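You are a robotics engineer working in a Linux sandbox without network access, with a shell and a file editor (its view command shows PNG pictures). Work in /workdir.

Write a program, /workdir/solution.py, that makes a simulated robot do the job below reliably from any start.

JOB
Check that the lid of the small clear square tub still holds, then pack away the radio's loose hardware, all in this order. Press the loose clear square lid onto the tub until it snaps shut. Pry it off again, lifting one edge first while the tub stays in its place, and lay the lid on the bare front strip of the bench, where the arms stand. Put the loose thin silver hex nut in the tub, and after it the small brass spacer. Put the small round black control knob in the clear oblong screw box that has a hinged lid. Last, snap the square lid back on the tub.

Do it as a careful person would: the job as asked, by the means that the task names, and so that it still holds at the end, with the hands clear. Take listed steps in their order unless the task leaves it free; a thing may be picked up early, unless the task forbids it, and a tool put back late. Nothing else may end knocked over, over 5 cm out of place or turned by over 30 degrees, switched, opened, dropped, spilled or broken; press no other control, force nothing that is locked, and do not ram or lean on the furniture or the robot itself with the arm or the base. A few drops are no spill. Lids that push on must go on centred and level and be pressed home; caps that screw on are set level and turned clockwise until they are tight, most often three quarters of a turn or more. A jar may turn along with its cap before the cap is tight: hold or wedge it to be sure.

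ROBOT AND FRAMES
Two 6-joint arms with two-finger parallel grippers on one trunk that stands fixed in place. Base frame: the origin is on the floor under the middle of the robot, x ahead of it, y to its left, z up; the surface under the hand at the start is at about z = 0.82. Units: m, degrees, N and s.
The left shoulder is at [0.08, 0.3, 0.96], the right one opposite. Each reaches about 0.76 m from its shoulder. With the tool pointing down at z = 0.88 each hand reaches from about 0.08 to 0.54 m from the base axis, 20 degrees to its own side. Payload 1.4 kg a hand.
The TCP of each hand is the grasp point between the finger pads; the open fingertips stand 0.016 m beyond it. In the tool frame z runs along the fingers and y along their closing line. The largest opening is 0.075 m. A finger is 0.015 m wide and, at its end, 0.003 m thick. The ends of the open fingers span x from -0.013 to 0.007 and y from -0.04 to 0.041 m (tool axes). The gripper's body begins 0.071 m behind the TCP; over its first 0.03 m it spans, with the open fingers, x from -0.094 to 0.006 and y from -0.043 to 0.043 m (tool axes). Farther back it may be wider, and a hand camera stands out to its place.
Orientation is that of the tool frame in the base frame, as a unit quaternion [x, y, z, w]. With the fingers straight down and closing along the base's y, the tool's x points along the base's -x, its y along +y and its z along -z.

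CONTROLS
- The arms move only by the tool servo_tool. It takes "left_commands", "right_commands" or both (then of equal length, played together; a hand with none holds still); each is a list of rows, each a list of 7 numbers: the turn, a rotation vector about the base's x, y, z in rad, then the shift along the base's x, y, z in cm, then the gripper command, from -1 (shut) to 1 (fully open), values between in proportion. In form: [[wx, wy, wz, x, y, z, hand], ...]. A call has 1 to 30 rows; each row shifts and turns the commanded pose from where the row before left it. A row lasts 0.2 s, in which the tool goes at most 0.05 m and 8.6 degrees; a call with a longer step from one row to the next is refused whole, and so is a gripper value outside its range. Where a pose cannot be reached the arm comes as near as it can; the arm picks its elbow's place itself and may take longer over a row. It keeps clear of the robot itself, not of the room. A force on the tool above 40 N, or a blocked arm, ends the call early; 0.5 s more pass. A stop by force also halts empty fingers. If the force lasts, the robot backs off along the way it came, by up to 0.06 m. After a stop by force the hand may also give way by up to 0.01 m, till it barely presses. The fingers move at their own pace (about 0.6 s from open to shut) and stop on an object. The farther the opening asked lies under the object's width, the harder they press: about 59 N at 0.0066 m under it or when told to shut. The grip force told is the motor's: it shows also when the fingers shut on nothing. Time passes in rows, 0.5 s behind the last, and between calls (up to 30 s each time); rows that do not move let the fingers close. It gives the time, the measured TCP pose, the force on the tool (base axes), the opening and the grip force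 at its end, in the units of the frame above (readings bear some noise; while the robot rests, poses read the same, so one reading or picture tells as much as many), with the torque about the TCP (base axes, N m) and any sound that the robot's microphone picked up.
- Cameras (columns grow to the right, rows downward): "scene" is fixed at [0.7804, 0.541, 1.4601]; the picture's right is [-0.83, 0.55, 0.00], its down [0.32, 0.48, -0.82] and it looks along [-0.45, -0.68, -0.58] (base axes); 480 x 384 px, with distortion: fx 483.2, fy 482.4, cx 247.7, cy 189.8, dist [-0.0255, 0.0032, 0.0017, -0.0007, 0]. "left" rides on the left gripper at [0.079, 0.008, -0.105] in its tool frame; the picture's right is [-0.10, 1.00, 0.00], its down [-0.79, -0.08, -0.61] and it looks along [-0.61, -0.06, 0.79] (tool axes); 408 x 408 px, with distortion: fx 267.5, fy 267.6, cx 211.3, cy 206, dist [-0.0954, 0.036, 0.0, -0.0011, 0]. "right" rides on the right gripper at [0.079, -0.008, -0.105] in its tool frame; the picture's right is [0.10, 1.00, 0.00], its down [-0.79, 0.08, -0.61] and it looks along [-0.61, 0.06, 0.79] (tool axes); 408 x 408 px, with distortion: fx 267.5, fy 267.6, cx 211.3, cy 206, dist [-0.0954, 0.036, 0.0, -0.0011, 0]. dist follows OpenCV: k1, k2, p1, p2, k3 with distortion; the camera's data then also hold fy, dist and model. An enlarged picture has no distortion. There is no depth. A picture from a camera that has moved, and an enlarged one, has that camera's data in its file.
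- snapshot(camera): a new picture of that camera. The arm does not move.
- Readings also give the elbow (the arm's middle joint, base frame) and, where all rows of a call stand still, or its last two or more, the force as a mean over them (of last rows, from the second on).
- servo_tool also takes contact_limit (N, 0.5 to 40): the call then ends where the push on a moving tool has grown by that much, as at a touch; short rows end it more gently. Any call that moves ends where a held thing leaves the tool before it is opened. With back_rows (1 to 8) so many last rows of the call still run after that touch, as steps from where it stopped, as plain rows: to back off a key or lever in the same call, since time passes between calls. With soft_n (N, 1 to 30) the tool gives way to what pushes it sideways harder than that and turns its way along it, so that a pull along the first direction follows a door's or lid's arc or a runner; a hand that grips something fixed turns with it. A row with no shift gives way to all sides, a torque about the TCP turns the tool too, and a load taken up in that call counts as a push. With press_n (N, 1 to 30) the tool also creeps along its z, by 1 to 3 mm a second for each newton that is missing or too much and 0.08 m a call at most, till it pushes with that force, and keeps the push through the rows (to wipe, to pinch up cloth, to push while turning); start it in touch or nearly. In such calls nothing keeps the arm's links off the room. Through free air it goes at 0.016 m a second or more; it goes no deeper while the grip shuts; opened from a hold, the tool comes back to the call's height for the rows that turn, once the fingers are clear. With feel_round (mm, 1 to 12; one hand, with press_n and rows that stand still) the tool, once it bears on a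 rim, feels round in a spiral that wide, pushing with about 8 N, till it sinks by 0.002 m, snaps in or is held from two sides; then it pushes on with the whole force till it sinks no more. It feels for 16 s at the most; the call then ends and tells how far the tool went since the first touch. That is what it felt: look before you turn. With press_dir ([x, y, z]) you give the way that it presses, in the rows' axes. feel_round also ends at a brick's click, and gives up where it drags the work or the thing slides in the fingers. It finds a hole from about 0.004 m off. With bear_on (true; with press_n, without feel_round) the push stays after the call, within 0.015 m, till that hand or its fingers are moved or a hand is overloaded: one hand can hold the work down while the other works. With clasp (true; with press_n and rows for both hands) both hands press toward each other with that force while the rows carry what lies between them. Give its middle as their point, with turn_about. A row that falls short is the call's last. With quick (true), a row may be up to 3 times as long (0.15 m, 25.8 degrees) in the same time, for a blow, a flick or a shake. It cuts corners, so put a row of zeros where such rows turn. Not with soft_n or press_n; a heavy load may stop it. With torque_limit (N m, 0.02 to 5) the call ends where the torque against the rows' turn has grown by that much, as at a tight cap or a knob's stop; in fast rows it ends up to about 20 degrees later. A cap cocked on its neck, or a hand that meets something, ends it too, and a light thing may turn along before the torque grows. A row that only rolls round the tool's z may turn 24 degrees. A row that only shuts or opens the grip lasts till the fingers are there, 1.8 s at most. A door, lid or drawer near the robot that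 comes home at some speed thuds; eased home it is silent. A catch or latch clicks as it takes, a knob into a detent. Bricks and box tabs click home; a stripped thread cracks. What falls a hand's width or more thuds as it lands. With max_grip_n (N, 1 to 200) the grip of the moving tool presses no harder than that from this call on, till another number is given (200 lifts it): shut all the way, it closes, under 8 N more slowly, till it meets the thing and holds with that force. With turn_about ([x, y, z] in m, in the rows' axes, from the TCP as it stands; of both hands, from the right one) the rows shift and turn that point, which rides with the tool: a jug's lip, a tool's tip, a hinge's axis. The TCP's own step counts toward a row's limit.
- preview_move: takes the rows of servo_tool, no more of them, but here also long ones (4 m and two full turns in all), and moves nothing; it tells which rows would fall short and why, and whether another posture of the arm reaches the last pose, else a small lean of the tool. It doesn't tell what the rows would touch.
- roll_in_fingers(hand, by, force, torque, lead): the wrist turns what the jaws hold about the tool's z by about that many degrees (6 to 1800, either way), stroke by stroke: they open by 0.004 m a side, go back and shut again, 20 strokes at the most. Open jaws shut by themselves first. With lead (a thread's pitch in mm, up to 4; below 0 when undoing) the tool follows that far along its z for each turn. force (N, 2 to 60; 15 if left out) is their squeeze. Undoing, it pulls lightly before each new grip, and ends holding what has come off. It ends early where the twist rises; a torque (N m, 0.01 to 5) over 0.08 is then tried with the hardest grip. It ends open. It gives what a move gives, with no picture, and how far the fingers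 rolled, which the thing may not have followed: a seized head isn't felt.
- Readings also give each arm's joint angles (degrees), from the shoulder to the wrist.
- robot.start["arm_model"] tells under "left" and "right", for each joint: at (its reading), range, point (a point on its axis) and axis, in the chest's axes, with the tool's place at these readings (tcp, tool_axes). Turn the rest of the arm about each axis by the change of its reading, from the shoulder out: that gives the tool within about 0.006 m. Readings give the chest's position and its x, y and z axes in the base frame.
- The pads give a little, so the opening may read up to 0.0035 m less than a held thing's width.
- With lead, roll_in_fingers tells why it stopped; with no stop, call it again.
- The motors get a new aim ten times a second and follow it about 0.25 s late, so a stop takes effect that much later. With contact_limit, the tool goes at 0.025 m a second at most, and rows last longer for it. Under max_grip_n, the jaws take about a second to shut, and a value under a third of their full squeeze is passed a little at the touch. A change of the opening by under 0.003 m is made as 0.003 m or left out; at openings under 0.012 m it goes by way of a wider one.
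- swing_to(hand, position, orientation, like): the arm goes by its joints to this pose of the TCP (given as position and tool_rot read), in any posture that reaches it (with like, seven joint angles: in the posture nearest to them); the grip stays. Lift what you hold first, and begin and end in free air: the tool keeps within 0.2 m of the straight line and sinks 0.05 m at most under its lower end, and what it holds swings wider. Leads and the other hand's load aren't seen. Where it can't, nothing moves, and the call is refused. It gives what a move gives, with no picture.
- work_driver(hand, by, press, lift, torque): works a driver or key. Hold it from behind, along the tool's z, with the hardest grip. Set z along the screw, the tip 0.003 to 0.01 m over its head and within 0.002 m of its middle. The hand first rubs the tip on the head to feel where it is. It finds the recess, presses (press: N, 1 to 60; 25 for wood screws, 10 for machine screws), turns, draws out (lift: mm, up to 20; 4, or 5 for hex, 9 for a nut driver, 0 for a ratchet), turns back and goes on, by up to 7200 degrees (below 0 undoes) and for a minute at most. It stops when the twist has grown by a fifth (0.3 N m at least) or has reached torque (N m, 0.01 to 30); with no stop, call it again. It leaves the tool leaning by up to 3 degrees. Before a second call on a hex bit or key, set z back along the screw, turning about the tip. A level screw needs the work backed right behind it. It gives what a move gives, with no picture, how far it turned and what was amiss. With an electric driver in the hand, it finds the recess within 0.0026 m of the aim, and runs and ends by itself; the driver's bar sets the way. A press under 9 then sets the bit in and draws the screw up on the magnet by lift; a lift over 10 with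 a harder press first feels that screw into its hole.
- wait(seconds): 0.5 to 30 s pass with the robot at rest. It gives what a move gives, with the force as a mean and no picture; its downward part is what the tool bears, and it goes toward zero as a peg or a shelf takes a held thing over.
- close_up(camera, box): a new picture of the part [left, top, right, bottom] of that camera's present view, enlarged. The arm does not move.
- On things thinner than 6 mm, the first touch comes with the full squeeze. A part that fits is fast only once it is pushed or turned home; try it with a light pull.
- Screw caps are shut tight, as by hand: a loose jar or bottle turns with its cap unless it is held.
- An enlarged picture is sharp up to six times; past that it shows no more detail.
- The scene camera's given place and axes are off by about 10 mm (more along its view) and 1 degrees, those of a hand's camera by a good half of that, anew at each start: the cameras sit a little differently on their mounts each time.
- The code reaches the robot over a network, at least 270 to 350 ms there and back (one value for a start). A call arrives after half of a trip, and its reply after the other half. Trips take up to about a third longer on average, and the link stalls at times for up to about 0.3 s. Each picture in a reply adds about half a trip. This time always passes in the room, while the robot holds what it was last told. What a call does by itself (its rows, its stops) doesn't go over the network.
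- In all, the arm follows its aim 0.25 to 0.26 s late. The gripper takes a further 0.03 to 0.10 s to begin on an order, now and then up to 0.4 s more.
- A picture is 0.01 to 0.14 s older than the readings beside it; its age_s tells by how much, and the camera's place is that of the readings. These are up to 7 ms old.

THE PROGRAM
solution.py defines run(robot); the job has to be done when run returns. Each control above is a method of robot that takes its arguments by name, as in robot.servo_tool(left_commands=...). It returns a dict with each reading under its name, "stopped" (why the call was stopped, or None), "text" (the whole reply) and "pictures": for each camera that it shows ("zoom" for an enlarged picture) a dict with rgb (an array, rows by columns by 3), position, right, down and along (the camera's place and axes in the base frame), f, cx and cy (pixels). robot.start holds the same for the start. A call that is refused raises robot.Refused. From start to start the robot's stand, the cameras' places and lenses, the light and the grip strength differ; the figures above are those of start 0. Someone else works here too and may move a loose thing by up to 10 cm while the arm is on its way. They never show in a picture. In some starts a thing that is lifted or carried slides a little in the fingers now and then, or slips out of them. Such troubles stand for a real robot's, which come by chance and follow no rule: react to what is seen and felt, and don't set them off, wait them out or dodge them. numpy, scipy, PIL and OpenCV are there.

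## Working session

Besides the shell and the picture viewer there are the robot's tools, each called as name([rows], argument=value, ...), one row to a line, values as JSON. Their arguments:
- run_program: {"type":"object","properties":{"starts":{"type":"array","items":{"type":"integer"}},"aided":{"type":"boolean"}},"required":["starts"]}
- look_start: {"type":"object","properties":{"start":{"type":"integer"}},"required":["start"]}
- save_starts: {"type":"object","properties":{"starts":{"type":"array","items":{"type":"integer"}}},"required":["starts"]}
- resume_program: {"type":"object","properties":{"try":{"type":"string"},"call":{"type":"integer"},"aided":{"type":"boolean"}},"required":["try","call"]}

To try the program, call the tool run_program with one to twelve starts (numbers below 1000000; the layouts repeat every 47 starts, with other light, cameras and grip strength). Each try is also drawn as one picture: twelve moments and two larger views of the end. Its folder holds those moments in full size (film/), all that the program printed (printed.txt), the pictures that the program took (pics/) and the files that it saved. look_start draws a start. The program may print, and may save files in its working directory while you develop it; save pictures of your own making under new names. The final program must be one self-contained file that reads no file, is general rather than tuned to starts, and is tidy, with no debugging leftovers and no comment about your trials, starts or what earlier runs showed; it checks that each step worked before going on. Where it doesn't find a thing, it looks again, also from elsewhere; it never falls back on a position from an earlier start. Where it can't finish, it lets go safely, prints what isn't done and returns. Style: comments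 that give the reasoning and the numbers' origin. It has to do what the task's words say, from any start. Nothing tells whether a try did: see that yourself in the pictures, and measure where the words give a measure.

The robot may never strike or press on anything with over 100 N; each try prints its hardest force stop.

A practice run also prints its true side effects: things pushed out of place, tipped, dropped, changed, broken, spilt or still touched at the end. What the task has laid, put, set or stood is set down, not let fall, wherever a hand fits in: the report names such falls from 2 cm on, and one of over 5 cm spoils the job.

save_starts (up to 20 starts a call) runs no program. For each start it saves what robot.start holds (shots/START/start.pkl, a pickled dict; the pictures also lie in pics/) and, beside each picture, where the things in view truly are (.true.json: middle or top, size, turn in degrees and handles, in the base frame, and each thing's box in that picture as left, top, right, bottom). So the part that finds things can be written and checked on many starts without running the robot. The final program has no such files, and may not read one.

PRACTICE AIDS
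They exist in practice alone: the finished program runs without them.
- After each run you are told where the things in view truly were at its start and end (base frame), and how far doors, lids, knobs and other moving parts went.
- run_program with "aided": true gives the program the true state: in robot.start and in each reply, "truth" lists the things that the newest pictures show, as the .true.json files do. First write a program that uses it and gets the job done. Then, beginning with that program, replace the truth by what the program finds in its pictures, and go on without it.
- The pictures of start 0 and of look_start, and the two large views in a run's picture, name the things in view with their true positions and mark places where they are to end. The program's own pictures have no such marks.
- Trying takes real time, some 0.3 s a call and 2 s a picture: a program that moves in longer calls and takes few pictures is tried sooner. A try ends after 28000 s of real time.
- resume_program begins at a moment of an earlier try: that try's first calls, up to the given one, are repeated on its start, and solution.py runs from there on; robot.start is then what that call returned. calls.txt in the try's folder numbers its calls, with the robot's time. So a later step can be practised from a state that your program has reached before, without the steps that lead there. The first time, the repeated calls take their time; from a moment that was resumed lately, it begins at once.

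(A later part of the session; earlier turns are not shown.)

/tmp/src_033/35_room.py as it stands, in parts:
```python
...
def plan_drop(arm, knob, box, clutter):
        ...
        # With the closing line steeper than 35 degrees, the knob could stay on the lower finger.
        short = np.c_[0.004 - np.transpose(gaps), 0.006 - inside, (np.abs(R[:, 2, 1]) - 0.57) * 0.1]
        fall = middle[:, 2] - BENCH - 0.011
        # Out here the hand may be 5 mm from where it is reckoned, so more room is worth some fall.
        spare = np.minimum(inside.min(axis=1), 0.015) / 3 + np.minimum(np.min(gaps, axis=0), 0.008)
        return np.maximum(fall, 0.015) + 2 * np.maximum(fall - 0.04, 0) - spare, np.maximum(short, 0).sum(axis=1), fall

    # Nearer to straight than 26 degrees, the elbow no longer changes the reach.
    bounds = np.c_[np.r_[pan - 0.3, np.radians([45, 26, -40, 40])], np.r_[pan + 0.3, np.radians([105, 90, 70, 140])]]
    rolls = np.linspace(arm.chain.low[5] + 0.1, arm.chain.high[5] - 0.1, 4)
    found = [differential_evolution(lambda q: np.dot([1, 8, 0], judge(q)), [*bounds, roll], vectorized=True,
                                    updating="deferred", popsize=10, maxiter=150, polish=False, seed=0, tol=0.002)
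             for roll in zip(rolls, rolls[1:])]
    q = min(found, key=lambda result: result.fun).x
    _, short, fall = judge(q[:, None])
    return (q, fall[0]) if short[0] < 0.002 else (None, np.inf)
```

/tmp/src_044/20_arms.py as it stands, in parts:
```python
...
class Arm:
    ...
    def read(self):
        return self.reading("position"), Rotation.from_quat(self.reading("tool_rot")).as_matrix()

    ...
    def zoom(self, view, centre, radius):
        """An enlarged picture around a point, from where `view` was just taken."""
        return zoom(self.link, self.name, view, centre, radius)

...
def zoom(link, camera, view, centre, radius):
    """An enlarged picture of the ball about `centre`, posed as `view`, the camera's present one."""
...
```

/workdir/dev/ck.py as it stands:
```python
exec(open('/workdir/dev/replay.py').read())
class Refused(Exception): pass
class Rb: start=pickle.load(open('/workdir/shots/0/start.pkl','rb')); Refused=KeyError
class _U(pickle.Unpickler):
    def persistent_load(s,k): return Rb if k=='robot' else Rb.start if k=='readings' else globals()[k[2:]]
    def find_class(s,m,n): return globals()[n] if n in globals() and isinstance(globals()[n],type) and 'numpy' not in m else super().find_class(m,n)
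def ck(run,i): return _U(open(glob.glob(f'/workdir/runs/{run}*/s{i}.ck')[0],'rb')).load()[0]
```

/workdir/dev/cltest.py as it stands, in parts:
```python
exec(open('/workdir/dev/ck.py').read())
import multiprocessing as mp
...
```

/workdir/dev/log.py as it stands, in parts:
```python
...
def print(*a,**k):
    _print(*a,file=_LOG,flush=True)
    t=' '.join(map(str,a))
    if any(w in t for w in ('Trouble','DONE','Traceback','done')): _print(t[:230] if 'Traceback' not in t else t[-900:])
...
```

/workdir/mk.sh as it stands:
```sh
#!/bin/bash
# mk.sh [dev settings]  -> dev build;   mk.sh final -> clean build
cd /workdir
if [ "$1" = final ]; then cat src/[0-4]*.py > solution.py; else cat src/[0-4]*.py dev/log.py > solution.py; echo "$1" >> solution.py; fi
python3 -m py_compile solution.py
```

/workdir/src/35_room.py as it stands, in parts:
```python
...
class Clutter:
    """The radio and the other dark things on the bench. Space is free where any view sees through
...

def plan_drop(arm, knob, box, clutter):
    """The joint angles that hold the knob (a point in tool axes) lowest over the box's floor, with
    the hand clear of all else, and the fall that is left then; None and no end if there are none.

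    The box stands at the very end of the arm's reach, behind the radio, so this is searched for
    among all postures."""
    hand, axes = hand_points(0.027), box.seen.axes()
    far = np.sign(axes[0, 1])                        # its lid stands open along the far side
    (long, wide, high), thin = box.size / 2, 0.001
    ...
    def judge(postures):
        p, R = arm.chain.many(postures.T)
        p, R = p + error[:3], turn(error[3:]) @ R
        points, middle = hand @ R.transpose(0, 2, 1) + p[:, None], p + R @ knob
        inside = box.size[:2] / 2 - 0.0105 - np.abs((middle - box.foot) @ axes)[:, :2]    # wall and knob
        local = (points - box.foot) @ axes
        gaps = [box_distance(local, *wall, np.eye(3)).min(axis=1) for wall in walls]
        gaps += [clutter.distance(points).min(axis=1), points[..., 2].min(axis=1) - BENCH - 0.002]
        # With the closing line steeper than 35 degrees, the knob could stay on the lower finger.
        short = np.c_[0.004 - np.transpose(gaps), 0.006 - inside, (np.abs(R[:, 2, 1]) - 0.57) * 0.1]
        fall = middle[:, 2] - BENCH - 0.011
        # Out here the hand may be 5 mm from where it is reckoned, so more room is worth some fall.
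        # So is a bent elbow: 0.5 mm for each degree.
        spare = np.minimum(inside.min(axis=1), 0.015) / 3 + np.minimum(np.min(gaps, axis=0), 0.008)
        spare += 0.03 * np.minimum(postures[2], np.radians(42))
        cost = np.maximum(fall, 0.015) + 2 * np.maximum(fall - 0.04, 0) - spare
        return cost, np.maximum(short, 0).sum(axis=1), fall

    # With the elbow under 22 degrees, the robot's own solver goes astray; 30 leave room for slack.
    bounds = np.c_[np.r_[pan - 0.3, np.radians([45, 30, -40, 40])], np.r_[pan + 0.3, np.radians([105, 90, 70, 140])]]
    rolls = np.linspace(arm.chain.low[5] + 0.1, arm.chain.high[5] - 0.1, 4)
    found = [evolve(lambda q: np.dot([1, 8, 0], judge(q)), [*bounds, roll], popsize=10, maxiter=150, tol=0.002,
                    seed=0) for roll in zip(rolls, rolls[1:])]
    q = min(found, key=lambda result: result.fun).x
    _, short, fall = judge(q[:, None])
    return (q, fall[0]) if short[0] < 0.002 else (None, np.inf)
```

```bash
cd /workdir && for d in runs/048*; do echo "== $d"; grep -n "Trouble\|cannot\|NOT LOC\|drop plan left\|sink\|FIND\| NO \|HEARD" $d/log.txt | cut -c1-190; done
```

```text
== runs/048_start13
26:   #68 136s HEARD snap
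45:   #100 190s HEARD pop
50:   #112 213s FIND lid
51:   #113 213s see lid NO 0.00 [468.9 -90.7 824.5] y87.5 rise9.4 [true [376.  39. 822.] y-89.0 t0 z[0.82, 0.824]]
88:   #174 317s drop plan left [ 2.  0. 13.] ('fall 39', array([765.3,  14.4, 866.3]), array([ 22.7,  75.6,  31.4,   2.6,  81.4, -30.1]))
98:   #190 355s drop plan left [ 1.9 -0.  14.1] ('fall 40', array([765.6,  14.3, 867.4]), array([ 22.6,  75.4,  33. ,   0.9,  80.5, -31.7]))
101:   #192 365s FIND screw box
103:   #197 375s sink [-0.4  1.5 -0.8] [0.2 0.5 0.4] q [ 22.5  75.6  32.4   2.   80.8 -31.6] slack [ 0.1  1.2 -1.3  0.9  0.2  0.1]
119:   #232 429s HEARD snap
== runs/048_start23
26:   #71 144s HEARD snap
35:   #88 174s NOT LOCATED r [480.1 -95.6 893.9] h92 l47 tip58.8
46:   #102 202s HEARD pop
51:   #114 225s FIND lid
87:   #169 327s drop plan left [ 2.  0. 13.] ('fall 42', array([764.3,   8.5, 870.7]), array([ 23. ,  76.8,  30. ,   3.3,  80.4, -36.7]))
97:   #178 358s drop plan left [ 0.8 -0.  13.5] ('fall 42', array([764.2,   8.4, 871.2]), array([ 22.7,  77. ,  30.4,   3.4,  79.4, -37.6]))
99:   #180 368s FIND screw box
101:   #186 380s sink [-0.3 -0.6 -3. ] [ 0.3  0.3 -0.4] q [ 22.7  77.8  29.1   4.5  79.1 -37.9] slack [ 0.1  0.4  0.5 -0.3 -0.   0. ]
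118:   #219 435s HEARD snap
== runs/048_start315
25:   #70 139s HEARD snap
44:   #100 195s HEARD pop
49:   #112 219s FIND lid
50:   #113 219s see lid NO 0.03 [381.2 210.1 824.5] y57.7 rise-11.5 [true [382.  75. 822.] y-86.0 t0 z[0.82, 0.824]]
88:   #179 332s drop plan left [ 2.  0. 13.] ('fall 46', array([755.2,   2.9, 876. ]), array([ 23.3,  78.2,  30.1,   1. ,  81.7, -41.2]))
99:   #190 365s drop plan left [ 6.8 -0.  14.4] ('fall 42', array([755.1,   3.1, 872.8]), array([ 23.2,  78.5,  30. ,   1.3,  80.1, -41.6]))
101:   #192 375s FIND screw box
103:   #197 385s sink [ 0.6 -0.8  0. ] [-0.  -0.2  0.1] q [ 23.2  78.9  29.5   1.3  80.2 -41.6] slack [ 0.2  0.5  0.2  0.5  0.2 -0.2]
134:   #264 484s HEARD snap
== runs/048_start577215
27:   #74 146s HEARD snap
47:   #106 204s HEARD pop
52:   #118 229s FIND lid
53:   #119 229s see lid NO 0.35 [357.3 138.9 824.5] y15.9 rise-9.5 [true [382.  41. 822.] y-177.0 t0 z[0.82, 0.824]]
91:   #180 336s drop plan left [ 2.  0. 13.] ('fall 42', array([760.9,  11.9, 872.2]), array([ 21.9,  76.9,  30.4,   2.4,  76.6, -36.2]))
101:   #191 366s drop plan left [ 2.3 -0.  11.7] ('fall 43', array([760.8,  11.8, 873.2]), array([ 23.3,  77.5,  30. ,   1.9,  81.8, -35.1]))
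104:   #193 376s FIND screw box
105:   #194 376s see screw box NO 0.12 [806.9 159.4 846. ] y89.0 rise1.2 [true [773. -14. 834.] y-72.0 t0 z[0.821, 0.846]]
108:   #201 400s sink [ 0.4 -0.4 -2. ] [ 0.1  0.4 -0.1] q [ 23.2  78.5  28.    3.2  81.7 -35.1] slack [ 0.1 -0.   1.  -0.2  0.5  0.2]
125:   #237 458s HEARD snap
```

```bash
cd /workdir && cat > /tmp/t.py <<'E'
exec(open('/workdir/dev/ck.py').read())
src=open('src/35_room.py').read(); src=src[src.index('def plan_drop'):]
V0={'base':[], 'inside3':[('0.006 - inside','0.003 - inside')],'gap2':[('0.004 - np.tr','0.002 - np.tr')],'elbow26':[('[45, 30,','[45, 26,')],'roll45':[('- 0.57','- 0.707')]}
for run in ('048_start315','048_start577215'):
    job=ck(run,5); arm=job.arms[0]
    for k,subs in V0.items():
        s=src
        for a,b in subs: assert a in s; s=s.replace(a,b)
        exec(s); q,f=plan_drop(arm,np.array([.002,0,.013]),job.box,job.clutter); print(run,k,round(f*1e3,1),np.degrees(q).round(),flush=True)
    exec(src)
    for dx in (.003,.006,.01):
        job.box.seen.centre[0]+=dx; job.clutter.CORNER=Clutter.CORNER+[dx,0,0]
        q,f=plan_drop(arm,np.array([.002,0,.013]),job.box,job.clutter); print('   farther',dx,round(f*1e3,1),flush=True); job.box.seen.centre[0]-=dx
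E
python3 /tmp/t.py
```

```text
048_start315 base 45.8 [ 23.  78.  30.   1.  82. -41.]
048_start315 inside3 44.2 [ 23.  78.  30.   3.  83. -38.]
048_start315 gap2 44.1 [ 24.  78.  30.   1.  84. -40.]
048_start315 elbow26 44.7 [ 24.  80.  26.   4.  83. -40.]
048_start315 roll45 45.8 [ 23.  78.  30.   1.  82. -41.]
   farther 0.003 48.2
   farther 0.006 51.8
   farther 0.01 56.8
048_start577215 base 42.2 [ 22.  77.  30.   2.  77. -36.]
048_start577215 inside3 40.2 [ 23.  76.  30.   4.  81. -31.]
048_start577215 gap2 40.0 [ 23.  77.  30.   2.  81. -34.]
048_start577215 elbow26 40.5 [ 23.  78.  27.   5.  80. -33.]
048_start577215 roll45 41.5 [ 23.  77.  30.   3.  82. -33.]
   farther 0.003 43.1
   farther 0.006 44.8
   farther 0.01 47.2
```

```bash
cd /workdir && ./mk.sh final && cp solution.py /tmp/solution_049.py && rm -rf /tmp/src_049 && cp -r src /tmp/src_049 && (python3 -m pyflakes solution.py 2>/dev/null || true); wc -l solution.py
```

```text
1710 solution.py
```

run_program(starts=[700001,700002,700003,700004,700005,700006,812345,823456,834567,845678,856789,867890])

```text
start 700001: the program ran to its end; ended at 455 s after 234 calls; force stops 0; side effects: none; picture: runs/049_start700001/film.png
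truly, at the start (base frame, m): clear nut tub middle [0.42, 0.01, 0.832], turned -90.0 degrees; thin hex nut middle [0.445, -0.17, 0.821], turned -90.0 degrees; brass spacer middle [0.465, 0.13, 0.823], turned -90.0 degrees; spare control knob middle [0.54, 0.19, 0.827], turned -90.0 degrees; clear screw box middle [0.723, 0.036, 0.834], turned -72.0 degrees; clear tub lid middle [0.35, 0.13, 0.822], turned -90.0 degrees; tester's sliding jaw middle [0.584, 0.336, 0.842], slid to -0.0 (shut 0.0, open 0.006); cell tester middle [0.599, 0.37, 0.833], turned -90.0 degrees; black AA cell middle [0.555, 0.46, 0.829], turned 2.0 degrees; purple AA cell middle [0.555, 0.48, 0.829], turned 0.0 degrees; back cover middle [0.61, -0.166, 0.824], turned -89.0 degrees; battery pack middle [0.605, -0.157, 0.829], turned -89.0 degrees; orange AA cell middle [0.555, 0.5, 0.829], turned -2.0 degrees; blue cell tray middle [0.555, 0.51, 0.827], turned -90.0 degrees; red AA cell middle [0.555, 0.52, 0.829], turned 2.0 degrees; green filter board middle [0.6, -0.48, 0.826], turned -82.0 degrees
truly, at the end (base frame, m): clear nut tub middle [0.423, 0.008, 0.832], turned -97.0 degrees; thin hex nut middle [0.413, 0.01, 0.822], turned -123.0 degrees; brass spacer middle [0.427, 0.018, 0.824], turned -95.0 degrees; spare control knob middle [0.737, 0.024, 0.832], turned -56.0 degrees; clear screw box middle [0.723, 0.037, 0.834], turned -72.0 degrees; black AA cell middle [0.555, 0.46, 0.829], turned 2.0 degrees; tester's sliding jaw middle [0.584, 0.336, 0.842], slid to -0.0 (shut 0.0, open 0.006); purple AA cell middle [0.555, 0.48, 0.829], turned 0.0 degrees; orange AA cell middle [0.555, 0.5, 0.829], turned -2.0 degrees; cell tester middle [0.599, 0.37, 0.833], turned -90.0 degrees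; blue cell tray middle [0.555, 0.51, 0.827], turned -90.0 degrees; red AA cell middle [0.555, 0.52, 0.829], turned 2.0 degrees; green filter board middle [0.6, -0.48, 0.826], turned -82.0 degrees; blue AA cell middle [0.555, 0.54, 0.829], turned 0.0 degrees; green AA cell middle [0.555, 0.56, 0.829], turned -2.0 degrees; steel dish middle [0.55, -0.585, 0.834], turned -90.0 degrees
truly, parts that move: tester's sliding jaw slides from 0 (shut) to 6 (open) mm: -0 at the start, -0 to -0 on the way, -0 at the end; clear screw box lid turns from 0 (shut) to 175 (open) degrees: 95 at the start, 95 to 95 on the way, 95 at the end
All done.

start 700002: the program ran to its end; ended at 482 s after 236 calls; force stops 0; side effects: none; picture: runs/049_start700002/film.png
truly, at the start (base frame, m): clear nut tub middle [0.47, -0.04, 0.832], turned -90.0 degrees; thin hex nut middle [0.495, -0.22, 0.821], turned -90.0 degrees; brass spacer middle [0.515, 0.08, 0.823], turned -90.0 degrees; spare control knob middle [0.59, 0.14, 0.827], turned -90.0 degrees; clear screw box middle [0.773, -0.014, 0.834], turned -72.0 degrees; clear tub lid middle [0.4, 0.08, 0.822], turned -90.0 degrees; tester's sliding jaw middle [0.634, 0.286, 0.842], slid to -0.0 (shut 0.0, open 0.006); black AA cell middle [0.605, 0.41, 0.829], turned 2.0 degrees; purple AA cell middle [0.605, 0.43, 0.829], turned 0.0 degrees; cell tester middle [0.649, 0.32, 0.833], turned -90.0 degrees; orange AA cell middle [0.605, 0.45, 0.829], turned -2.0 degrees; blue cell tray middle [0.605, 0.46, 0.827], turned -90.0 degrees; red AA cell middle [0.605, 0.47, 0.829], turned 2.0 degrees; battery pack middle [0.655, -0.207, 0.829], turned -89.0 degrees; back cover middle [0.66, -0.216, 0.824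], turned -89.0 degrees; blue AA cell middle [0.605, 0.49, 0.829], turned 0.0 degrees
truly, at the end (base frame, m): clear nut tub middle [0.472, -0.043, 0.832], turned -92.0 degrees; thin hex nut middle [0.463, -0.047, 0.822], turned -120.0 degrees; brass spacer middle [0.472, -0.037, 0.824], turned 170.0 degrees; spare control knob middle [0.777, -0.002, 0.832], turned 17.0 degrees; clear screw box middle [0.773, -0.014, 0.834], turned -72.0 degrees; black AA cell middle [0.605, 0.41, 0.829], turned 2.0 degrees; purple AA cell middle [0.605, 0.43, 0.829], turned 0.0 degrees; orange AA cell middle [0.605, 0.45, 0.829], turned -2.0 degrees; blue cell tray middle [0.605, 0.46, 0.827], turned -90.0 degrees; red AA cell middle [0.605, 0.47, 0.829], turned 2.0 degrees; blue AA cell middle [0.605, 0.49, 0.829], turned 0.0 degrees; tester's sliding jaw middle [0.634, 0.286, 0.842], slid to -0.0 (shut 0.0, open 0.006); green AA cell middle [0.605, 0.51, 0.829], turned -2.0 degrees; clear tub lid middle [0.472, -0.043, 0.843], turned -92.0 degrees; cell tester middle [0.649, 0.32, 0.833], turned -90.0 degrees; battery pack middle [0.655, -0.207, 0.829], turned -89.0 degrees
truly, parts that move: tester's sliding jaw slides from 0 (shut) to 6 (open) mm: -0 at the start, -0 to -0 on the way, -0 at the end; clear screw box lid turns from 0 (shut) to 175 (open) degrees: 95 at the start, 95 to 95 on the way, 95 at the end
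All done.

start 700003: the program ran to its end; ended at 485 s after 271 calls; force stops 0; side effects: none; picture: runs/049_start700003/film.png
truly, at the start (base frame, m): clear nut tub middle [0.42, -0.04, 0.832], turned -90.0 degrees; thin hex nut middle [0.445, -0.22, 0.821], turned -90.0 degrees; brass spacer middle [0.465, 0.08, 0.823], turned -90.0 degrees; spare control knob middle [0.54, 0.14, 0.827], turned -90.0 degrees; clear screw box middle [0.723, -0.014, 0.834], turned -72.0 degrees; tester's sliding jaw middle [0.584, 0.286, 0.842], slid to -0.0 (shut 0.0, open 0.006); cell tester middle [0.599, 0.32, 0.833], turned -90.0 degrees; battery pack middle [0.605, -0.207, 0.829], turned -89.0 degrees; clear tub lid middle [0.35, 0.08, 0.822], turned -90.0 degrees; back cover middle [0.61, -0.216, 0.824], turned -89.0 degrees; precision screwdriver middle [0.685, -0.316, 0.825], turned -131.0 degrees; small hex driver middle [0.693, -0.372, 0.826], turned -154.0 degrees; green filter board middle [0.6, -0.53, 0.826], turned -82.0 degrees; open radio middle [0.61, -0.044, 0.845], turned -90.0 degrees; silver hex key middle [0.703, -0.157, 0.822], turned 71.0 degrees; silicone work mat middle [0.668, -0.108, 0.822], turned -87.0 degrees
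truly, at the end (base frame, m): clear nut tub middle [0.419, -0.043, 0.832], turned -88.0 degrees; thin hex nut middle [0.406, -0.047, 0.822], turned -119.0 degrees; brass spacer middle [0.436, -0.041, 0.824], turned -88.0 degrees; spare control knob middle [0.717, -0.032, 0.832], turned 50.0 degrees; clear screw box middle [0.723, -0.014, 0.834], turned -72.0 degrees; tester's sliding jaw middle [0.584, 0.286, 0.842], slid to -0.0 (shut 0.0, open 0.006); cell tester middle [0.599, 0.32, 0.833], turned -90.0 degrees; clear tub lid middle [0.419, -0.043, 0.843], turned -178.0 degrees; battery pack middle [0.605, -0.207, 0.829], turned -89.0 degrees; green filter board middle [0.6, -0.53, 0.826], turned -82.0 degrees; back cover middle [0.61, -0.216, 0.824], turned -89.0 degrees; steel dish middle [0.55, -0.635, 0.834], turned -90.0 degrees; small hex driver middle [0.693, -0.372, 0.826], turned -154.0 degrees; precision screwdriver middle [0.685, -0.316, 0.825], turned -131.0 degrees; flux pen middle [0.642, -0.633, 0.826], turned 0.0 degrees
truly, parts that move: tester's sliding jaw slides from 0 (shut) to 6 (open) mm: -0 at the start, -0 to -0 on the way, -0 at the end; clear screw box lid turns from 0 (shut) to 175 (open) degrees: 95 at the start, 95 to 95 on the way, 95 at the end
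All done.

start 700004: the program ran to its end; ended at 492 s after 256 calls; force stops 0; side effects: none; picture: runs/049_start700004/film.png
truly, at the start (base frame, m): clear nut tub middle [0.47, -0.04, 0.832], turned -90.0 degrees; thin hex nut middle [0.495, -0.22, 0.821], turned -90.0 degrees; brass spacer middle [0.515, 0.08, 0.823], turned -90.0 degrees; spare control knob middle [0.59, 0.14, 0.827], turned -90.0 degrees; clear screw box middle [0.773, -0.014, 0.834], turned -72.0 degrees; clear tub lid middle [0.4, 0.08, 0.822], turned -90.0 degrees; black AA cell middle [0.605, 0.41, 0.829], turned 2.0 degrees; tester's sliding jaw middle [0.634, 0.286, 0.842], slid to -0.0 (shut 0.0, open 0.006); purple AA cell middle [0.605, 0.43, 0.829], turned 0.0 degrees; cell tester middle [0.649, 0.32, 0.833], turned -90.0 degrees; orange AA cell middle [0.605, 0.45, 0.829], turned -2.0 degrees; blue cell tray middle [0.605, 0.46, 0.827], turned -90.0 degrees; red AA cell middle [0.605, 0.47, 0.829], turned 2.0 degrees; battery pack middle [0.655, -0.207, 0.829], turned -89.0 degrees; back cover middle [0.66, -0.216, 0.824], turned -89.0 degrees; blue AA cell middle [0.605, 0.49, 0.829], turned 0.0 degrees
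truly, at the end (base frame, m): clear nut tub middle [0.467, -0.049, 0.832], turned -91.0 degrees; thin hex nut middle [0.453, -0.055, 0.822], turned -123.0 degrees; brass spacer middle [0.464, -0.045, 0.824], turned 173.0 degrees; spare control knob middle [0.76, -0.004, 0.83], turned -151.0 degrees; clear screw box middle [0.773, -0.013, 0.834], turned -72.0 degrees; black AA cell middle [0.605, 0.41, 0.829], turned 2.0 degrees; purple AA cell middle [0.605, 0.43, 0.829], turned 0.0 degrees; orange AA cell middle [0.605, 0.45, 0.829], turned -2.0 degrees; blue cell tray middle [0.605, 0.46, 0.827], turned -90.0 degrees; red AA cell middle [0.605, 0.47, 0.829], turned 2.0 degrees; tester's sliding jaw middle [0.634, 0.286, 0.842], slid to -0.0 (shut 0.0, open 0.006); clear tub lid middle [0.467, -0.049, 0.843], turned -91.0 degrees; cell tester middle [0.649, 0.32, 0.833], turned -90.0 degrees; battery pack middle [0.655, -0.207, 0.829], turned -89.0 degrees; green filter board middle [0.65, -0.53, 0.826], turned -82.0 degrees; back cover middle [0.66, -0.216, 0.824], turned -89.0 degrees
truly, parts that move: tester's sliding jaw slides from 0 (shut) to 6 (open) mm: -0 at the start, -0 to -0 on the way, -0 at the end; clear screw box lid turns from 0 (shut) to 175 (open) degrees: 95 at the start, 95 to 95 on the way, 95 at the end
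All done.

start 700005: the program ran to its end; ended at 541 s after 296 calls; force stops 0; side effects: none; picture: runs/049_start700005/film.png
truly, at the start (base frame, m): clear nut tub middle [0.42, -0.04, 0.832], turned -90.0 degrees; thin hex nut middle [0.445, -0.22, 0.821], turned -90.0 degrees; brass spacer middle [0.465, 0.08, 0.823], turned -90.0 degrees; spare control knob middle [0.54, 0.14, 0.827], turned -90.0 degrees; clear screw box middle [0.723, -0.014, 0.834], turned -72.0 degrees; tester's sliding jaw middle [0.584, 0.286, 0.842], slid to -0.0 (shut 0.0, open 0.006); cell tester middle [0.599, 0.32, 0.833], turned -90.0 degrees; orange AA cell middle [0.555, 0.45, 0.829], turned -2.0 degrees; clear tub lid middle [0.35, 0.08, 0.822], turned -90.0 degrees; blue cell tray middle [0.555, 0.46, 0.827], turned -90.0 degrees; battery pack middle [0.605, -0.207, 0.829], turned -89.0 degrees; back cover middle [0.61, -0.216, 0.824], turned -89.0 degrees; red AA cell middle [0.555, 0.47, 0.829], turned 2.0 degrees; blue AA cell middle [0.555, 0.49, 0.829], turned 0.0 degrees; precision screwdriver middle [0.685, -0.316, 0.825], turned -131.0 degrees; small hex driver middle [0.693, -0.372, 0.826], turned -154.0 degrees
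truly, at the end (base frame, m): clear nut tub middle [0.423, -0.04, 0.832], turned -95.0 degrees; thin hex nut middle [0.409, -0.043, 0.822], turned -121.0 degrees; brass spacer middle [0.431, -0.033, 0.824], turned -5.0 degrees; spare control knob middle [0.712, 0.002, 0.83], turned -141.0 degrees; clear screw box middle [0.723, -0.013, 0.834], turned -72.0 degrees; tester's sliding jaw middle [0.584, 0.286, 0.842], slid to -0.0 (shut 0.0, open 0.006); cell tester middle [0.599, 0.32, 0.833], turned -90.0 degrees; clear tub lid middle [0.423, -0.04, 0.843], turned -5.0 degrees; battery pack middle [0.605, -0.207, 0.829], turned -89.0 degrees; back cover middle [0.61, -0.216, 0.824], turned -89.0 degrees; green filter board middle [0.6, -0.53, 0.826], turned -82.0 degrees; steel dish middle [0.55, -0.635, 0.834], turned -90.0 degrees; small hex driver middle [0.693, -0.372, 0.826], turned -154.0 degrees; precision screwdriver middle [0.685, -0.316, 0.825], turned -131.0 degrees
truly, parts that move: tester's sliding jaw slides from 0 (shut) to 6 (open) mm: -0 at the start, -0 to -0 on the way, -0 at the end; scale's tare key slides from 0 (shut) to 2 (open) mm: -0 at the start, -0 to -0 on the way, -0 at the end; clear screw box lid turns from 0 (shut) to 175 (open) degrees: 95 at the start, 95 to 95 on the way, 95 at the end
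All done.

start 700006: the program ran to its end; ended at 612 s after 331 calls; force stops 0; side effects: none; picture: runs/049_start700006/film.png
truly, at the start (base frame, m): clear nut tub middle [0.47, -0.04, 0.832], turned -90.0 degrees; thin hex nut middle [0.495, -0.22, 0.821], turned -90.0 degrees; brass spacer middle [0.515, 0.08, 0.823], turned -90.0 degrees; spare control knob middle [0.59, 0.14, 0.827], turned -90.0 degrees; clear screw box middle [0.773, -0.014, 0.834], turned -72.0 degrees; clear tub lid middle [0.4, 0.08, 0.822], turned -90.0 degrees; black AA cell middle [0.605, 0.41, 0.829], turned 2.0 degrees; tester's sliding jaw middle [0.634, 0.286, 0.842], slid to -0.0 (shut 0.0, open 0.006); purple AA cell middle [0.605, 0.43, 0.829], turned 0.0 degrees; cell tester middle [0.649, 0.32, 0.833], turned -90.0 degrees; orange AA cell middle [0.605, 0.45, 0.829], turned -2.0 degrees; blue cell tray middle [0.605, 0.46, 0.827], turned -90.0 degrees; red AA cell middle [0.605, 0.47, 0.829], turned 2.0 degrees; battery pack middle [0.655, -0.207, 0.829], turned -89.0 degrees; blue AA cell middle [0.605, 0.49, 0.829], turned 0.0 degrees; back cover middle [0.66, -0.216, 0.824], turned -89.0 degrees
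truly, at the end (base frame, m): clear nut tub middle [0.467, -0.043, 0.832], turned -89.0 degrees; thin hex nut middle [0.452, -0.04, 0.822], turned -120.0 degrees; brass spacer middle [0.478, -0.05, 0.824], turned 1.0 degrees; spare control knob middle [0.756, 0.012, 0.83], turned -68.0 degrees; clear screw box middle [0.773, -0.014, 0.834], turned -72.0 degrees; black AA cell middle [0.605, 0.41, 0.829], turned 2.0 degrees; purple AA cell middle [0.605, 0.43, 0.829], turned 0.0 degrees; orange AA cell middle [0.605, 0.45, 0.829], turned -2.0 degrees; blue cell tray middle [0.605, 0.46, 0.827], turned -90.0 degrees; red AA cell middle [0.605, 0.47, 0.829], turned 2.0 degrees; blue AA cell middle [0.605, 0.49, 0.829], turned 0.0 degrees; tester's sliding jaw middle [0.634, 0.286, 0.842], slid to -0.0 (shut 0.0, open 0.006); green AA cell middle [0.605, 0.51, 0.829], turned -2.0 degrees; cell tester middle [0.649, 0.32, 0.833], turned -90.0 degrees; clear tub lid middle [0.467, -0.043, 0.843], turned -89.0 degrees; battery pack middle [0.655, -0.207, 0.829], turned -89.0 degrees
truly, parts that move: tester's sliding jaw slides from 0 (shut) to 6 (open) mm: -0 at the start, -0 to -0 on the way, -0 at the end; clear screw box lid turns from 0 (shut) to 175 (open) degrees: 95 at the start, 95 to 95 on the way, 95 at the end
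Trouble while trying to snap the lid on the tub: the lid sits askew in the fingers.
All done.

start 812345: the program ran to its end; ended at 446 s after 228 calls; force stops 0; side effects: none; picture: runs/049_start812345/film.png
truly, at the start (base frame, m): clear nut tub middle [0.42, -0.04, 0.832], turned -90.0 degrees; thin hex nut middle [0.445, -0.22, 0.821], turned -90.0 degrees; brass spacer middle [0.465, 0.08, 0.823], turned -90.0 degrees; spare control knob middle [0.54, 0.14, 0.827], turned -90.0 degrees; clear screw box middle [0.723, -0.014, 0.834], turned -72.0 degrees; tester's sliding jaw middle [0.584, 0.286, 0.842], slid to -0.0 (shut 0.0, open 0.006); black AA cell middle [0.555, 0.41, 0.829], turned 2.0 degrees; purple AA cell middle [0.555, 0.43, 0.829], turned 0.0 degrees; cell tester middle [0.599, 0.32, 0.833], turned -90.0 degrees; orange AA cell middle [0.555, 0.45, 0.829], turned -2.0 degrees; blue cell tray middle [0.555, 0.46, 0.827], turned -90.0 degrees; battery pack middle [0.605, -0.207, 0.829], turned -89.0 degrees; back cover middle [0.61, -0.216, 0.824], turned -89.0 degrees; clear tub lid middle [0.35, 0.08, 0.822], turned -90.0 degrees; red AA cell middle [0.555, 0.47, 0.829], turned 2.0 degrees; blue AA cell middle [0.555, 0.49, 0.829], turned 0.0 degrees
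truly, at the end (base frame, m): clear nut tub middle [0.421, -0.044, 0.832], turned -92.0 degrees; thin hex nut middle [0.409, -0.045, 0.822], turned -121.0 degrees; brass spacer middle [0.427, -0.037, 0.824], turned -92.0 degrees; spare control knob middle [0.716, 0.016, 0.832], turned -166.0 degrees; clear screw box middle [0.723, -0.014, 0.834], turned -72.0 degrees; black AA cell middle [0.555, 0.41, 0.829], turned 2.0 degrees; purple AA cell middle [0.555, 0.43, 0.829], turned 0.0 degrees; orange AA cell middle [0.555, 0.45, 0.829], turned -2.0 degrees; blue cell tray middle [0.555, 0.46, 0.827], turned -90.0 degrees; red AA cell middle [0.555, 0.47, 0.829], turned 2.0 degrees; tester's sliding jaw middle [0.584, 0.286, 0.842], slid to -0.0 (shut 0.0, open 0.006); blue AA cell middle [0.555, 0.49, 0.829], turned 0.0 degrees; green AA cell middle [0.555, 0.51, 0.829], turned -2.0 degrees; cell tester middle [0.599, 0.32, 0.833], turned -90.0 degrees; clear tub lid middle [0.421, -0.044, 0.843], turned -2.0 degrees; battery pack middle [0.605, -0.207, 0.829], turned -89.0 degrees
truly, parts that move: tester's sliding jaw slides from 0 (shut) to 6 (open) mm: -0 at the start, -0 to -0 on the way, -0 at the end; clear screw box lid turns from 0 (shut) to 175 (open) degrees: 95 at the start, 95 to 95 on the way, 95 at the end
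All done.

start 823456: the program ran to its end; ended at 476 s after 237 calls; force stops 0; side effects: none; picture: runs/049_start823456/film.png
truly, at the start (base frame, m): clear nut tub middle [0.42, -0.09, 0.832], turned -90.0 degrees; thin hex nut middle [0.445, -0.27, 0.821], turned -90.0 degrees; brass spacer middle [0.465, 0.03, 0.823], turned -90.0 degrees; spare control knob middle [0.54, 0.09, 0.827], turned -90.0 degrees; clear screw box middle [0.723, -0.064, 0.834], turned -72.0 degrees; black AA cell middle [0.555, 0.36, 0.829], turned 2.0 degrees; purple AA cell middle [0.555, 0.38, 0.829], turned 0.0 degrees; tester's sliding jaw middle [0.584, 0.236, 0.842], slid to -0.0 (shut 0.0, open 0.006); blue cell tray middle [0.555, 0.41, 0.827], turned -90.0 degrees; cell tester middle [0.599, 0.27, 0.833], turned -90.0 degrees; battery pack middle [0.605, -0.257, 0.829], turned -89.0 degrees; back cover middle [0.61, -0.266, 0.824], turned -89.0 degrees; green AA cell middle [0.555, 0.46, 0.829], turned -2.0 degrees; clear tub lid middle [0.35, 0.03, 0.822], turned -90.0 degrees; precision screwdriver middle [0.685, -0.366, 0.825], turned -131.0 degrees; open radio middle [0.61, -0.094, 0.845], turned -90.0 degrees
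truly, at the end (base frame, m): clear nut tub middle [0.42, -0.093, 0.832], turned -91.0 degrees; thin hex nut middle [0.404, -0.097, 0.822], turned -120.0 degrees; brass spacer middle [0.425, -0.084, 0.824], turned -90.0 degrees; spare control knob middle [0.726, -0.068, 0.832], turned 32.0 degrees; clear screw box middle [0.723, -0.063, 0.834], turned -72.0 degrees; clear tub lid middle [0.42, -0.093, 0.843], turned -91.0 degrees; tester's sliding jaw middle [0.584, 0.236, 0.842], slid to -0.0 (shut 0.0, open 0.006); cell tester middle [0.599, 0.27, 0.833], turned -90.0 degrees; battery pack middle [0.605, -0.257, 0.829], turned -89.0 degrees; back cover middle [0.61, -0.266, 0.824], turned -89.0 degrees; green filter board middle [0.6, -0.58, 0.826], turned -82.0 degrees; precision screwdriver middle [0.685, -0.366, 0.825], turned -131.0 degrees; small hex driver middle [0.693, -0.422, 0.826], turned -154.0 degrees; open radio middle [0.61, -0.094, 0.845], turned -90.0 degrees; steel dish middle [0.55, -0.685, 0.834], turned -90.0 degrees; silicone work mat middle [0.668, -0.158, 0.822], turned -87.0 degrees
truly, parts that move: tester's sliding jaw slides from 0 (shut) to 6 (open) mm: -0 at the start, -0 to -0 on the way, -0 at the end; clear screw box lid turns from 0 (shut) to 175 (open) degrees: 95 at the start, 95 to 95 on the way, 95 at the end
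All done.

start 834567: the program ran to its end; ended at 444 s after 238 calls; force stops 0; side effects: none; picture: runs/049_start834567/film.png
truly, at the start (base frame, m): clear nut tub middle [0.47, -0.04, 0.832], turned -90.0 degrees; thin hex nut middle [0.495, -0.22, 0.821], turned -90.0 degrees; brass spacer middle [0.515, 0.08, 0.823], turned -90.0 degrees; spare control knob middle [0.59, 0.14, 0.827], turned -90.0 degrees; clear screw box middle [0.773, -0.014, 0.834], turned -72.0 degrees; clear tub lid middle [0.4, 0.08, 0.822], turned -90.0 degrees; tester's sliding jaw middle [0.634, 0.286, 0.842], slid to -0.0 (shut 0.0, open 0.006); black AA cell middle [0.605, 0.41, 0.829], turned 2.0 degrees; purple AA cell middle [0.605, 0.43, 0.829], turned 0.0 degrees; cell tester middle [0.649, 0.32, 0.833], turned -90.0 degrees; orange AA cell middle [0.605, 0.45, 0.829], turned -2.0 degrees; blue cell tray middle [0.605, 0.46, 0.827], turned -90.0 degrees; red AA cell middle [0.605, 0.47, 0.829], turned 2.0 degrees; battery pack middle [0.655, -0.207, 0.829], turned -89.0 degrees; back cover middle [0.66, -0.216, 0.824], turned -89.0 degrees; blue AA cell middle [0.605, 0.49, 0.829], turned 0.0 degrees
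truly, at the end (base frame, m): clear nut tub middle [0.47, -0.038, 0.832], turned -91.0 degrees; thin hex nut middle [0.455, -0.036, 0.822], turned -121.0 degrees; brass spacer middle [0.476, -0.045, 0.824], turned 0.0 degrees; spare control knob middle [0.772, -0.024, 0.83], turned 48.0 degrees; clear screw box middle [0.773, -0.014, 0.834], turned -72.0 degrees; black AA cell middle [0.605, 0.41, 0.829], turned 2.0 degrees; purple AA cell middle [0.605, 0.43, 0.829], turned 0.0 degrees; orange AA cell middle [0.605, 0.45, 0.829], turned -2.0 degrees; blue cell tray middle [0.605, 0.46, 0.827], turned -90.0 degrees; red AA cell middle [0.605, 0.47, 0.829], turned 2.0 degrees; blue AA cell middle [0.605, 0.49, 0.829], turned 0.0 degrees; tester's sliding jaw middle [0.634, 0.286, 0.842], slid to -0.0 (shut 0.0, open 0.006); green AA cell middle [0.605, 0.51, 0.829], turned -2.0 degrees; cell tester middle [0.649, 0.32, 0.833], turned -90.0 degrees; clear tub lid middle [0.47, -0.038, 0.843], turned -90.0 degrees; battery pack middle [0.655, -0.207, 0.829], turned -89.0 degrees
truly, parts that move: tester's sliding jaw slides from 0 (shut) to 6 (open) mm: -0 at the start, -0 to -0 on the way, -0 at the end; clear screw box lid turns from 0 (shut) to 175 (open) degrees: 95 at the start, 95 to 95 on the way, 95 at the end
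All done.

start 845678: the program ran to its end; ended at 454 s after 228 calls; force stops 0; side effects: none; picture: runs/049_start845678/film.png
truly, at the start (base frame, m): clear nut tub middle [0.42, 0.01, 0.832], turned -90.0 degrees; thin hex nut middle [0.445, -0.17, 0.821], turned -90.0 degrees; brass spacer middle [0.465, 0.13, 0.823], turned -90.0 degrees; spare control knob middle [0.54, 0.19, 0.827], turned -90.0 degrees; clear screw box middle [0.723, 0.036, 0.834], turned -72.0 degrees; clear tub lid middle [0.35, 0.13, 0.822], turned -90.0 degrees; tester's sliding jaw middle [0.584, 0.336, 0.842], slid to -0.0 (shut 0.0, open 0.006); cell tester middle [0.599, 0.37, 0.833], turned -90.0 degrees; black AA cell middle [0.555, 0.46, 0.829], turned 2.0 degrees; purple AA cell middle [0.555, 0.48, 0.829], turned 0.0 degrees; back cover middle [0.61, -0.166, 0.824], turned -89.0 degrees; battery pack middle [0.605, -0.157, 0.829], turned -89.0 degrees; orange AA cell middle [0.555, 0.5, 0.829], turned -2.0 degrees; blue cell tray middle [0.555, 0.51, 0.827], turned -90.0 degrees; green filter board middle [0.6, -0.48, 0.826], turned -82.0 degrees; red AA cell middle [0.555, 0.52, 0.829], turned 2.0 degrees
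truly, at the end (base frame, m): clear nut tub middle [0.421, 0.011, 0.832], turned -90.0 degrees; thin hex nut middle [0.41, 0.013, 0.822], turned -119.0 degrees; brass spacer middle [0.429, 0.005, 0.824], turned 0.0 degrees; spare control knob middle [0.729, 0.058, 0.832], turned -115.0 degrees; clear screw box middle [0.723, 0.037, 0.834], turned -72.0 degrees; black AA cell middle [0.555, 0.46, 0.829], turned 2.0 degrees; tester's sliding jaw middle [0.584, 0.336, 0.842], slid to -0.0 (shut 0.0, open 0.006); purple AA cell middle [0.555, 0.48, 0.829], turned 0.0 degrees; orange AA cell middle [0.555, 0.5, 0.829], turned -2.0 degrees; blue cell tray middle [0.555, 0.51, 0.827], turned -90.0 degrees; cell tester middle [0.599, 0.37, 0.833], turned -90.0 degrees; red AA cell middle [0.555, 0.52, 0.829], turned 2.0 degrees; green filter board middle [0.6, -0.48, 0.826], turned -82.0 degrees; blue AA cell middle [0.555, 0.54, 0.829], turned 0.0 degrees; steel dish middle [0.55, -0.585, 0.834], turned -90.0 degrees; green AA cell middle [0.555, 0.56, 0.829], turned -2.0 degrees
truly, parts that move: tester's sliding jaw slides from 0 (shut) to 6 (open) mm: -0 at the start, -0 to -0 on the way, -0 at the end; clear screw box lid turns from 0 (shut) to 175 (open) degrees: 95 at the start, 95 to 95 on the way, 95 at the end
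All done.

start 856789: the program ran to its end; ended at 508 s after 274 calls; force stops 0; side effects: none; picture: runs/049_start856789/film.png
truly, at the start (base frame, m): clear nut tub middle [0.42, -0.09, 0.832], turned -90.0 degrees; thin hex nut middle [0.445, -0.27, 0.821], turned -90.0 degrees; brass spacer middle [0.465, 0.03, 0.823], turned -90.0 degrees; spare control knob middle [0.54, 0.09, 0.827], turned -90.0 degrees; clear screw box middle [0.723, -0.064, 0.834], turned -72.0 degrees; black AA cell middle [0.555, 0.36, 0.829], turned 2.0 degrees; purple AA cell middle [0.555, 0.38, 0.829], turned 0.0 degrees; blue cell tray middle [0.555, 0.41, 0.827], turned -90.0 degrees; tester's sliding jaw middle [0.584, 0.236, 0.842], slid to -0.0 (shut 0.0, open 0.006); cell tester middle [0.599, 0.27, 0.833], turned -90.0 degrees; battery pack middle [0.605, -0.257, 0.829], turned -89.0 degrees; back cover middle [0.61, -0.266, 0.824], turned -89.0 degrees; clear tub lid middle [0.35, 0.03, 0.822], turned -90.0 degrees; precision screwdriver middle [0.685, -0.366, 0.825], turned -131.0 degrees; open radio middle [0.61, -0.094, 0.845], turned -90.0 degrees; small hex driver middle [0.693, -0.422, 0.826], turned -154.0 degrees
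truly, at the end (base frame, m): clear nut tub middle [0.422, -0.097, 0.832], turned -93.0 degrees; thin hex nut middle [0.41, -0.099, 0.822], turned -122.0 degrees; brass spacer middle [0.426, -0.087, 0.824], turned -91.0 degrees; spare control knob middle [0.735, -0.054, 0.832], turned -102.0 degrees; clear screw box middle [0.723, -0.063, 0.834], turned -72.0 degrees; clear tub lid middle [0.422, -0.097, 0.843], turned -92.0 degrees; tester's sliding jaw middle [0.584, 0.236, 0.842], slid to -0.0 (shut 0.0, open 0.006); cell tester middle [0.599, 0.27, 0.833], turned -90.0 degrees; battery pack middle [0.605, -0.257, 0.829], turned -89.0 degrees; back cover middle [0.61, -0.266, 0.824], turned -89.0 degrees; green filter board middle [0.6, -0.58, 0.826], turned -82.0 degrees; precision screwdriver middle [0.685, -0.366, 0.825], turned -131.0 degrees; small hex driver middle [0.693, -0.422, 0.826], turned -154.0 degrees; open radio middle [0.61, -0.094, 0.845], turned -90.0 degrees; steel dish middle [0.55, -0.685, 0.834], turned -90.0 degrees; silicone work mat middle [0.668, -0.158, 0.822], turned -87.0 degrees
truly, parts that move: tester's sliding jaw slides from 0 (shut) to 6 (open) mm: -0 at the start, -0 to -0 on the way, -0 at the end; clear screw box lid turns from 0 (shut) to 175 (open) degrees: 95 at the start, 95 to 95 on the way, 95 at the end
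All done.

start 867890: the program ran to its end; ended at 501 s after 255 calls; force stops 0; side effects: none; picture: runs/049_start867890/film.png
truly, at the start (base frame, m): clear nut tub middle [0.47, -0.04, 0.832], turned -90.0 degrees; thin hex nut middle [0.495, -0.22, 0.821], turned -90.0 degrees; brass spacer middle [0.515, 0.08, 0.823], turned -90.0 degrees; spare control knob middle [0.59, 0.14, 0.827], turned -90.0 degrees; clear screw box middle [0.773, -0.014, 0.834], turned -72.0 degrees; clear tub lid middle [0.4, 0.08, 0.822], turned -90.0 degrees; tester's sliding jaw middle [0.634, 0.286, 0.842], slid to -0.0 (shut 0.0, open 0.006); black AA cell middle [0.605, 0.41, 0.829], turned 2.0 degrees; purple AA cell middle [0.605, 0.43, 0.829], turned 0.0 degrees; cell tester middle [0.649, 0.32, 0.833], turned -90.0 degrees; orange AA cell middle [0.605, 0.45, 0.829], turned -2.0 degrees; blue cell tray middle [0.605, 0.46, 0.827], turned -90.0 degrees; red AA cell middle [0.605, 0.47, 0.829], turned 2.0 degrees; battery pack middle [0.655, -0.207, 0.829], turned -89.0 degrees; back cover middle [0.66, -0.216, 0.824], turned -89.0 degrees; blue AA cell middle [0.605, 0.49, 0.829], turned 0.0 degrees
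truly, at the end (base frame, m): clear nut tub middle [0.467, -0.038, 0.832], turned -90.0 degrees; thin hex nut middle [0.454, -0.042, 0.822], turned -122.0 degrees; brass spacer middle [0.474, -0.031, 0.824], turned -1.0 degrees; spare control knob middle [0.786, -0.036, 0.832], turned 6.0 degrees; clear screw box middle [0.773, -0.013, 0.834], turned -72.0 degrees; black AA cell middle [0.605, 0.41, 0.829], turned 2.0 degrees; purple AA cell middle [0.605, 0.43, 0.829], turned 0.0 degrees; orange AA cell middle [0.605, 0.45, 0.829], turned -2.0 degrees; blue cell tray middle [0.605, 0.46, 0.827], turned -90.0 degrees; red AA cell middle [0.605, 0.47, 0.829], turned 2.0 degrees; blue AA cell middle [0.605, 0.49, 0.829], turned 0.0 degrees; tester's sliding jaw middle [0.634, 0.286, 0.842], slid to -0.0 (shut 0.0, open 0.006); green AA cell middle [0.605, 0.51, 0.829], turned -2.0 degrees; cell tester middle [0.649, 0.32, 0.833], turned -90.0 degrees; clear tub lid middle [0.467, -0.038, 0.843], turned -91.0 degrees; battery pack middle [0.655, -0.207, 0.829], turned -89.0 degrees
truly, parts that move: tester's sliding jaw slides from 0 (shut) to 6 (open) mm: -0 at the start, -0 to -0 on the way, -0 at the end; clear screw box lid turns from 0 (shut) to 175 (open) degrees: 95 at the start, 95 to 95 on the way, 95 at the end
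All done.
```

```bash
cd /workdir && python3 - <<'E'
import numpy as np
K={700001:(.737,.024,.723,.037),700002:(.777,-.002,.773,-.014),700003:(.717,-.032,.723,-.014),700004:(.76,-.004,.773,-.013),700005:(.712,.002,.723,-.013),700006:(.756,.012,.773,-.014),812345:(.716,.016,.723,-.014),823456:(.726,-.068,.723,-.063),834567:(.772,-.024,.773,-.014),845678:(.729,.058,.723,.037),856789:(.735,-.054,.723,-.063),867890:(.786,-.036,.773,-.013)}
a=np.radians(-72); A=np.array([[np.cos(a),np.sin(a)],[-np.sin(a),np.cos(a)]])
for s,(x,y,bx,by) in K.items(): print(s,(A@[x-bx,y-by]*1e3).round(),end='; ')
E
cat > /tmp/t.py <<'E'
import glob,cv2,numpy as np,sys,os
T=[]
for d in sorted(glob.glob('/workdir/runs/%s*'%sys.argv[1])):
    f=sorted(glob.glob(d+'/pics/*zoom.png'))[-1]; im=cv2.resize(cv2.imread(f),(300,300)); cv2.putText(im,d.split('start')[1]+' '+os.path.basename(f),(4,14),0,.5,(0,255,255)); T.append(im)
T+=[T[0]*0]*(-len(T)%4)
cv2.imwrite('/workdir/m0.png',np.vstack([np.hstack(T[i:i+4]) for i in range(0,len(T),4)]))
E
python3 /tmp/t.py 049
```

```text
700001 [17.  9.]; 700002 [-10.   8.]; 700003 [ 15. -11.]; 700004 [-13. -10.]; 700005 [-18.  -6.]; 700006 [-30.  -8.]; 812345 [-31.   3.]; 823456 [6. 1.]; 834567 [ 9. -4.]; 845678 [-18.  12.]; 856789 [-5. 14.]; 867890 [26.  5.]; 
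```

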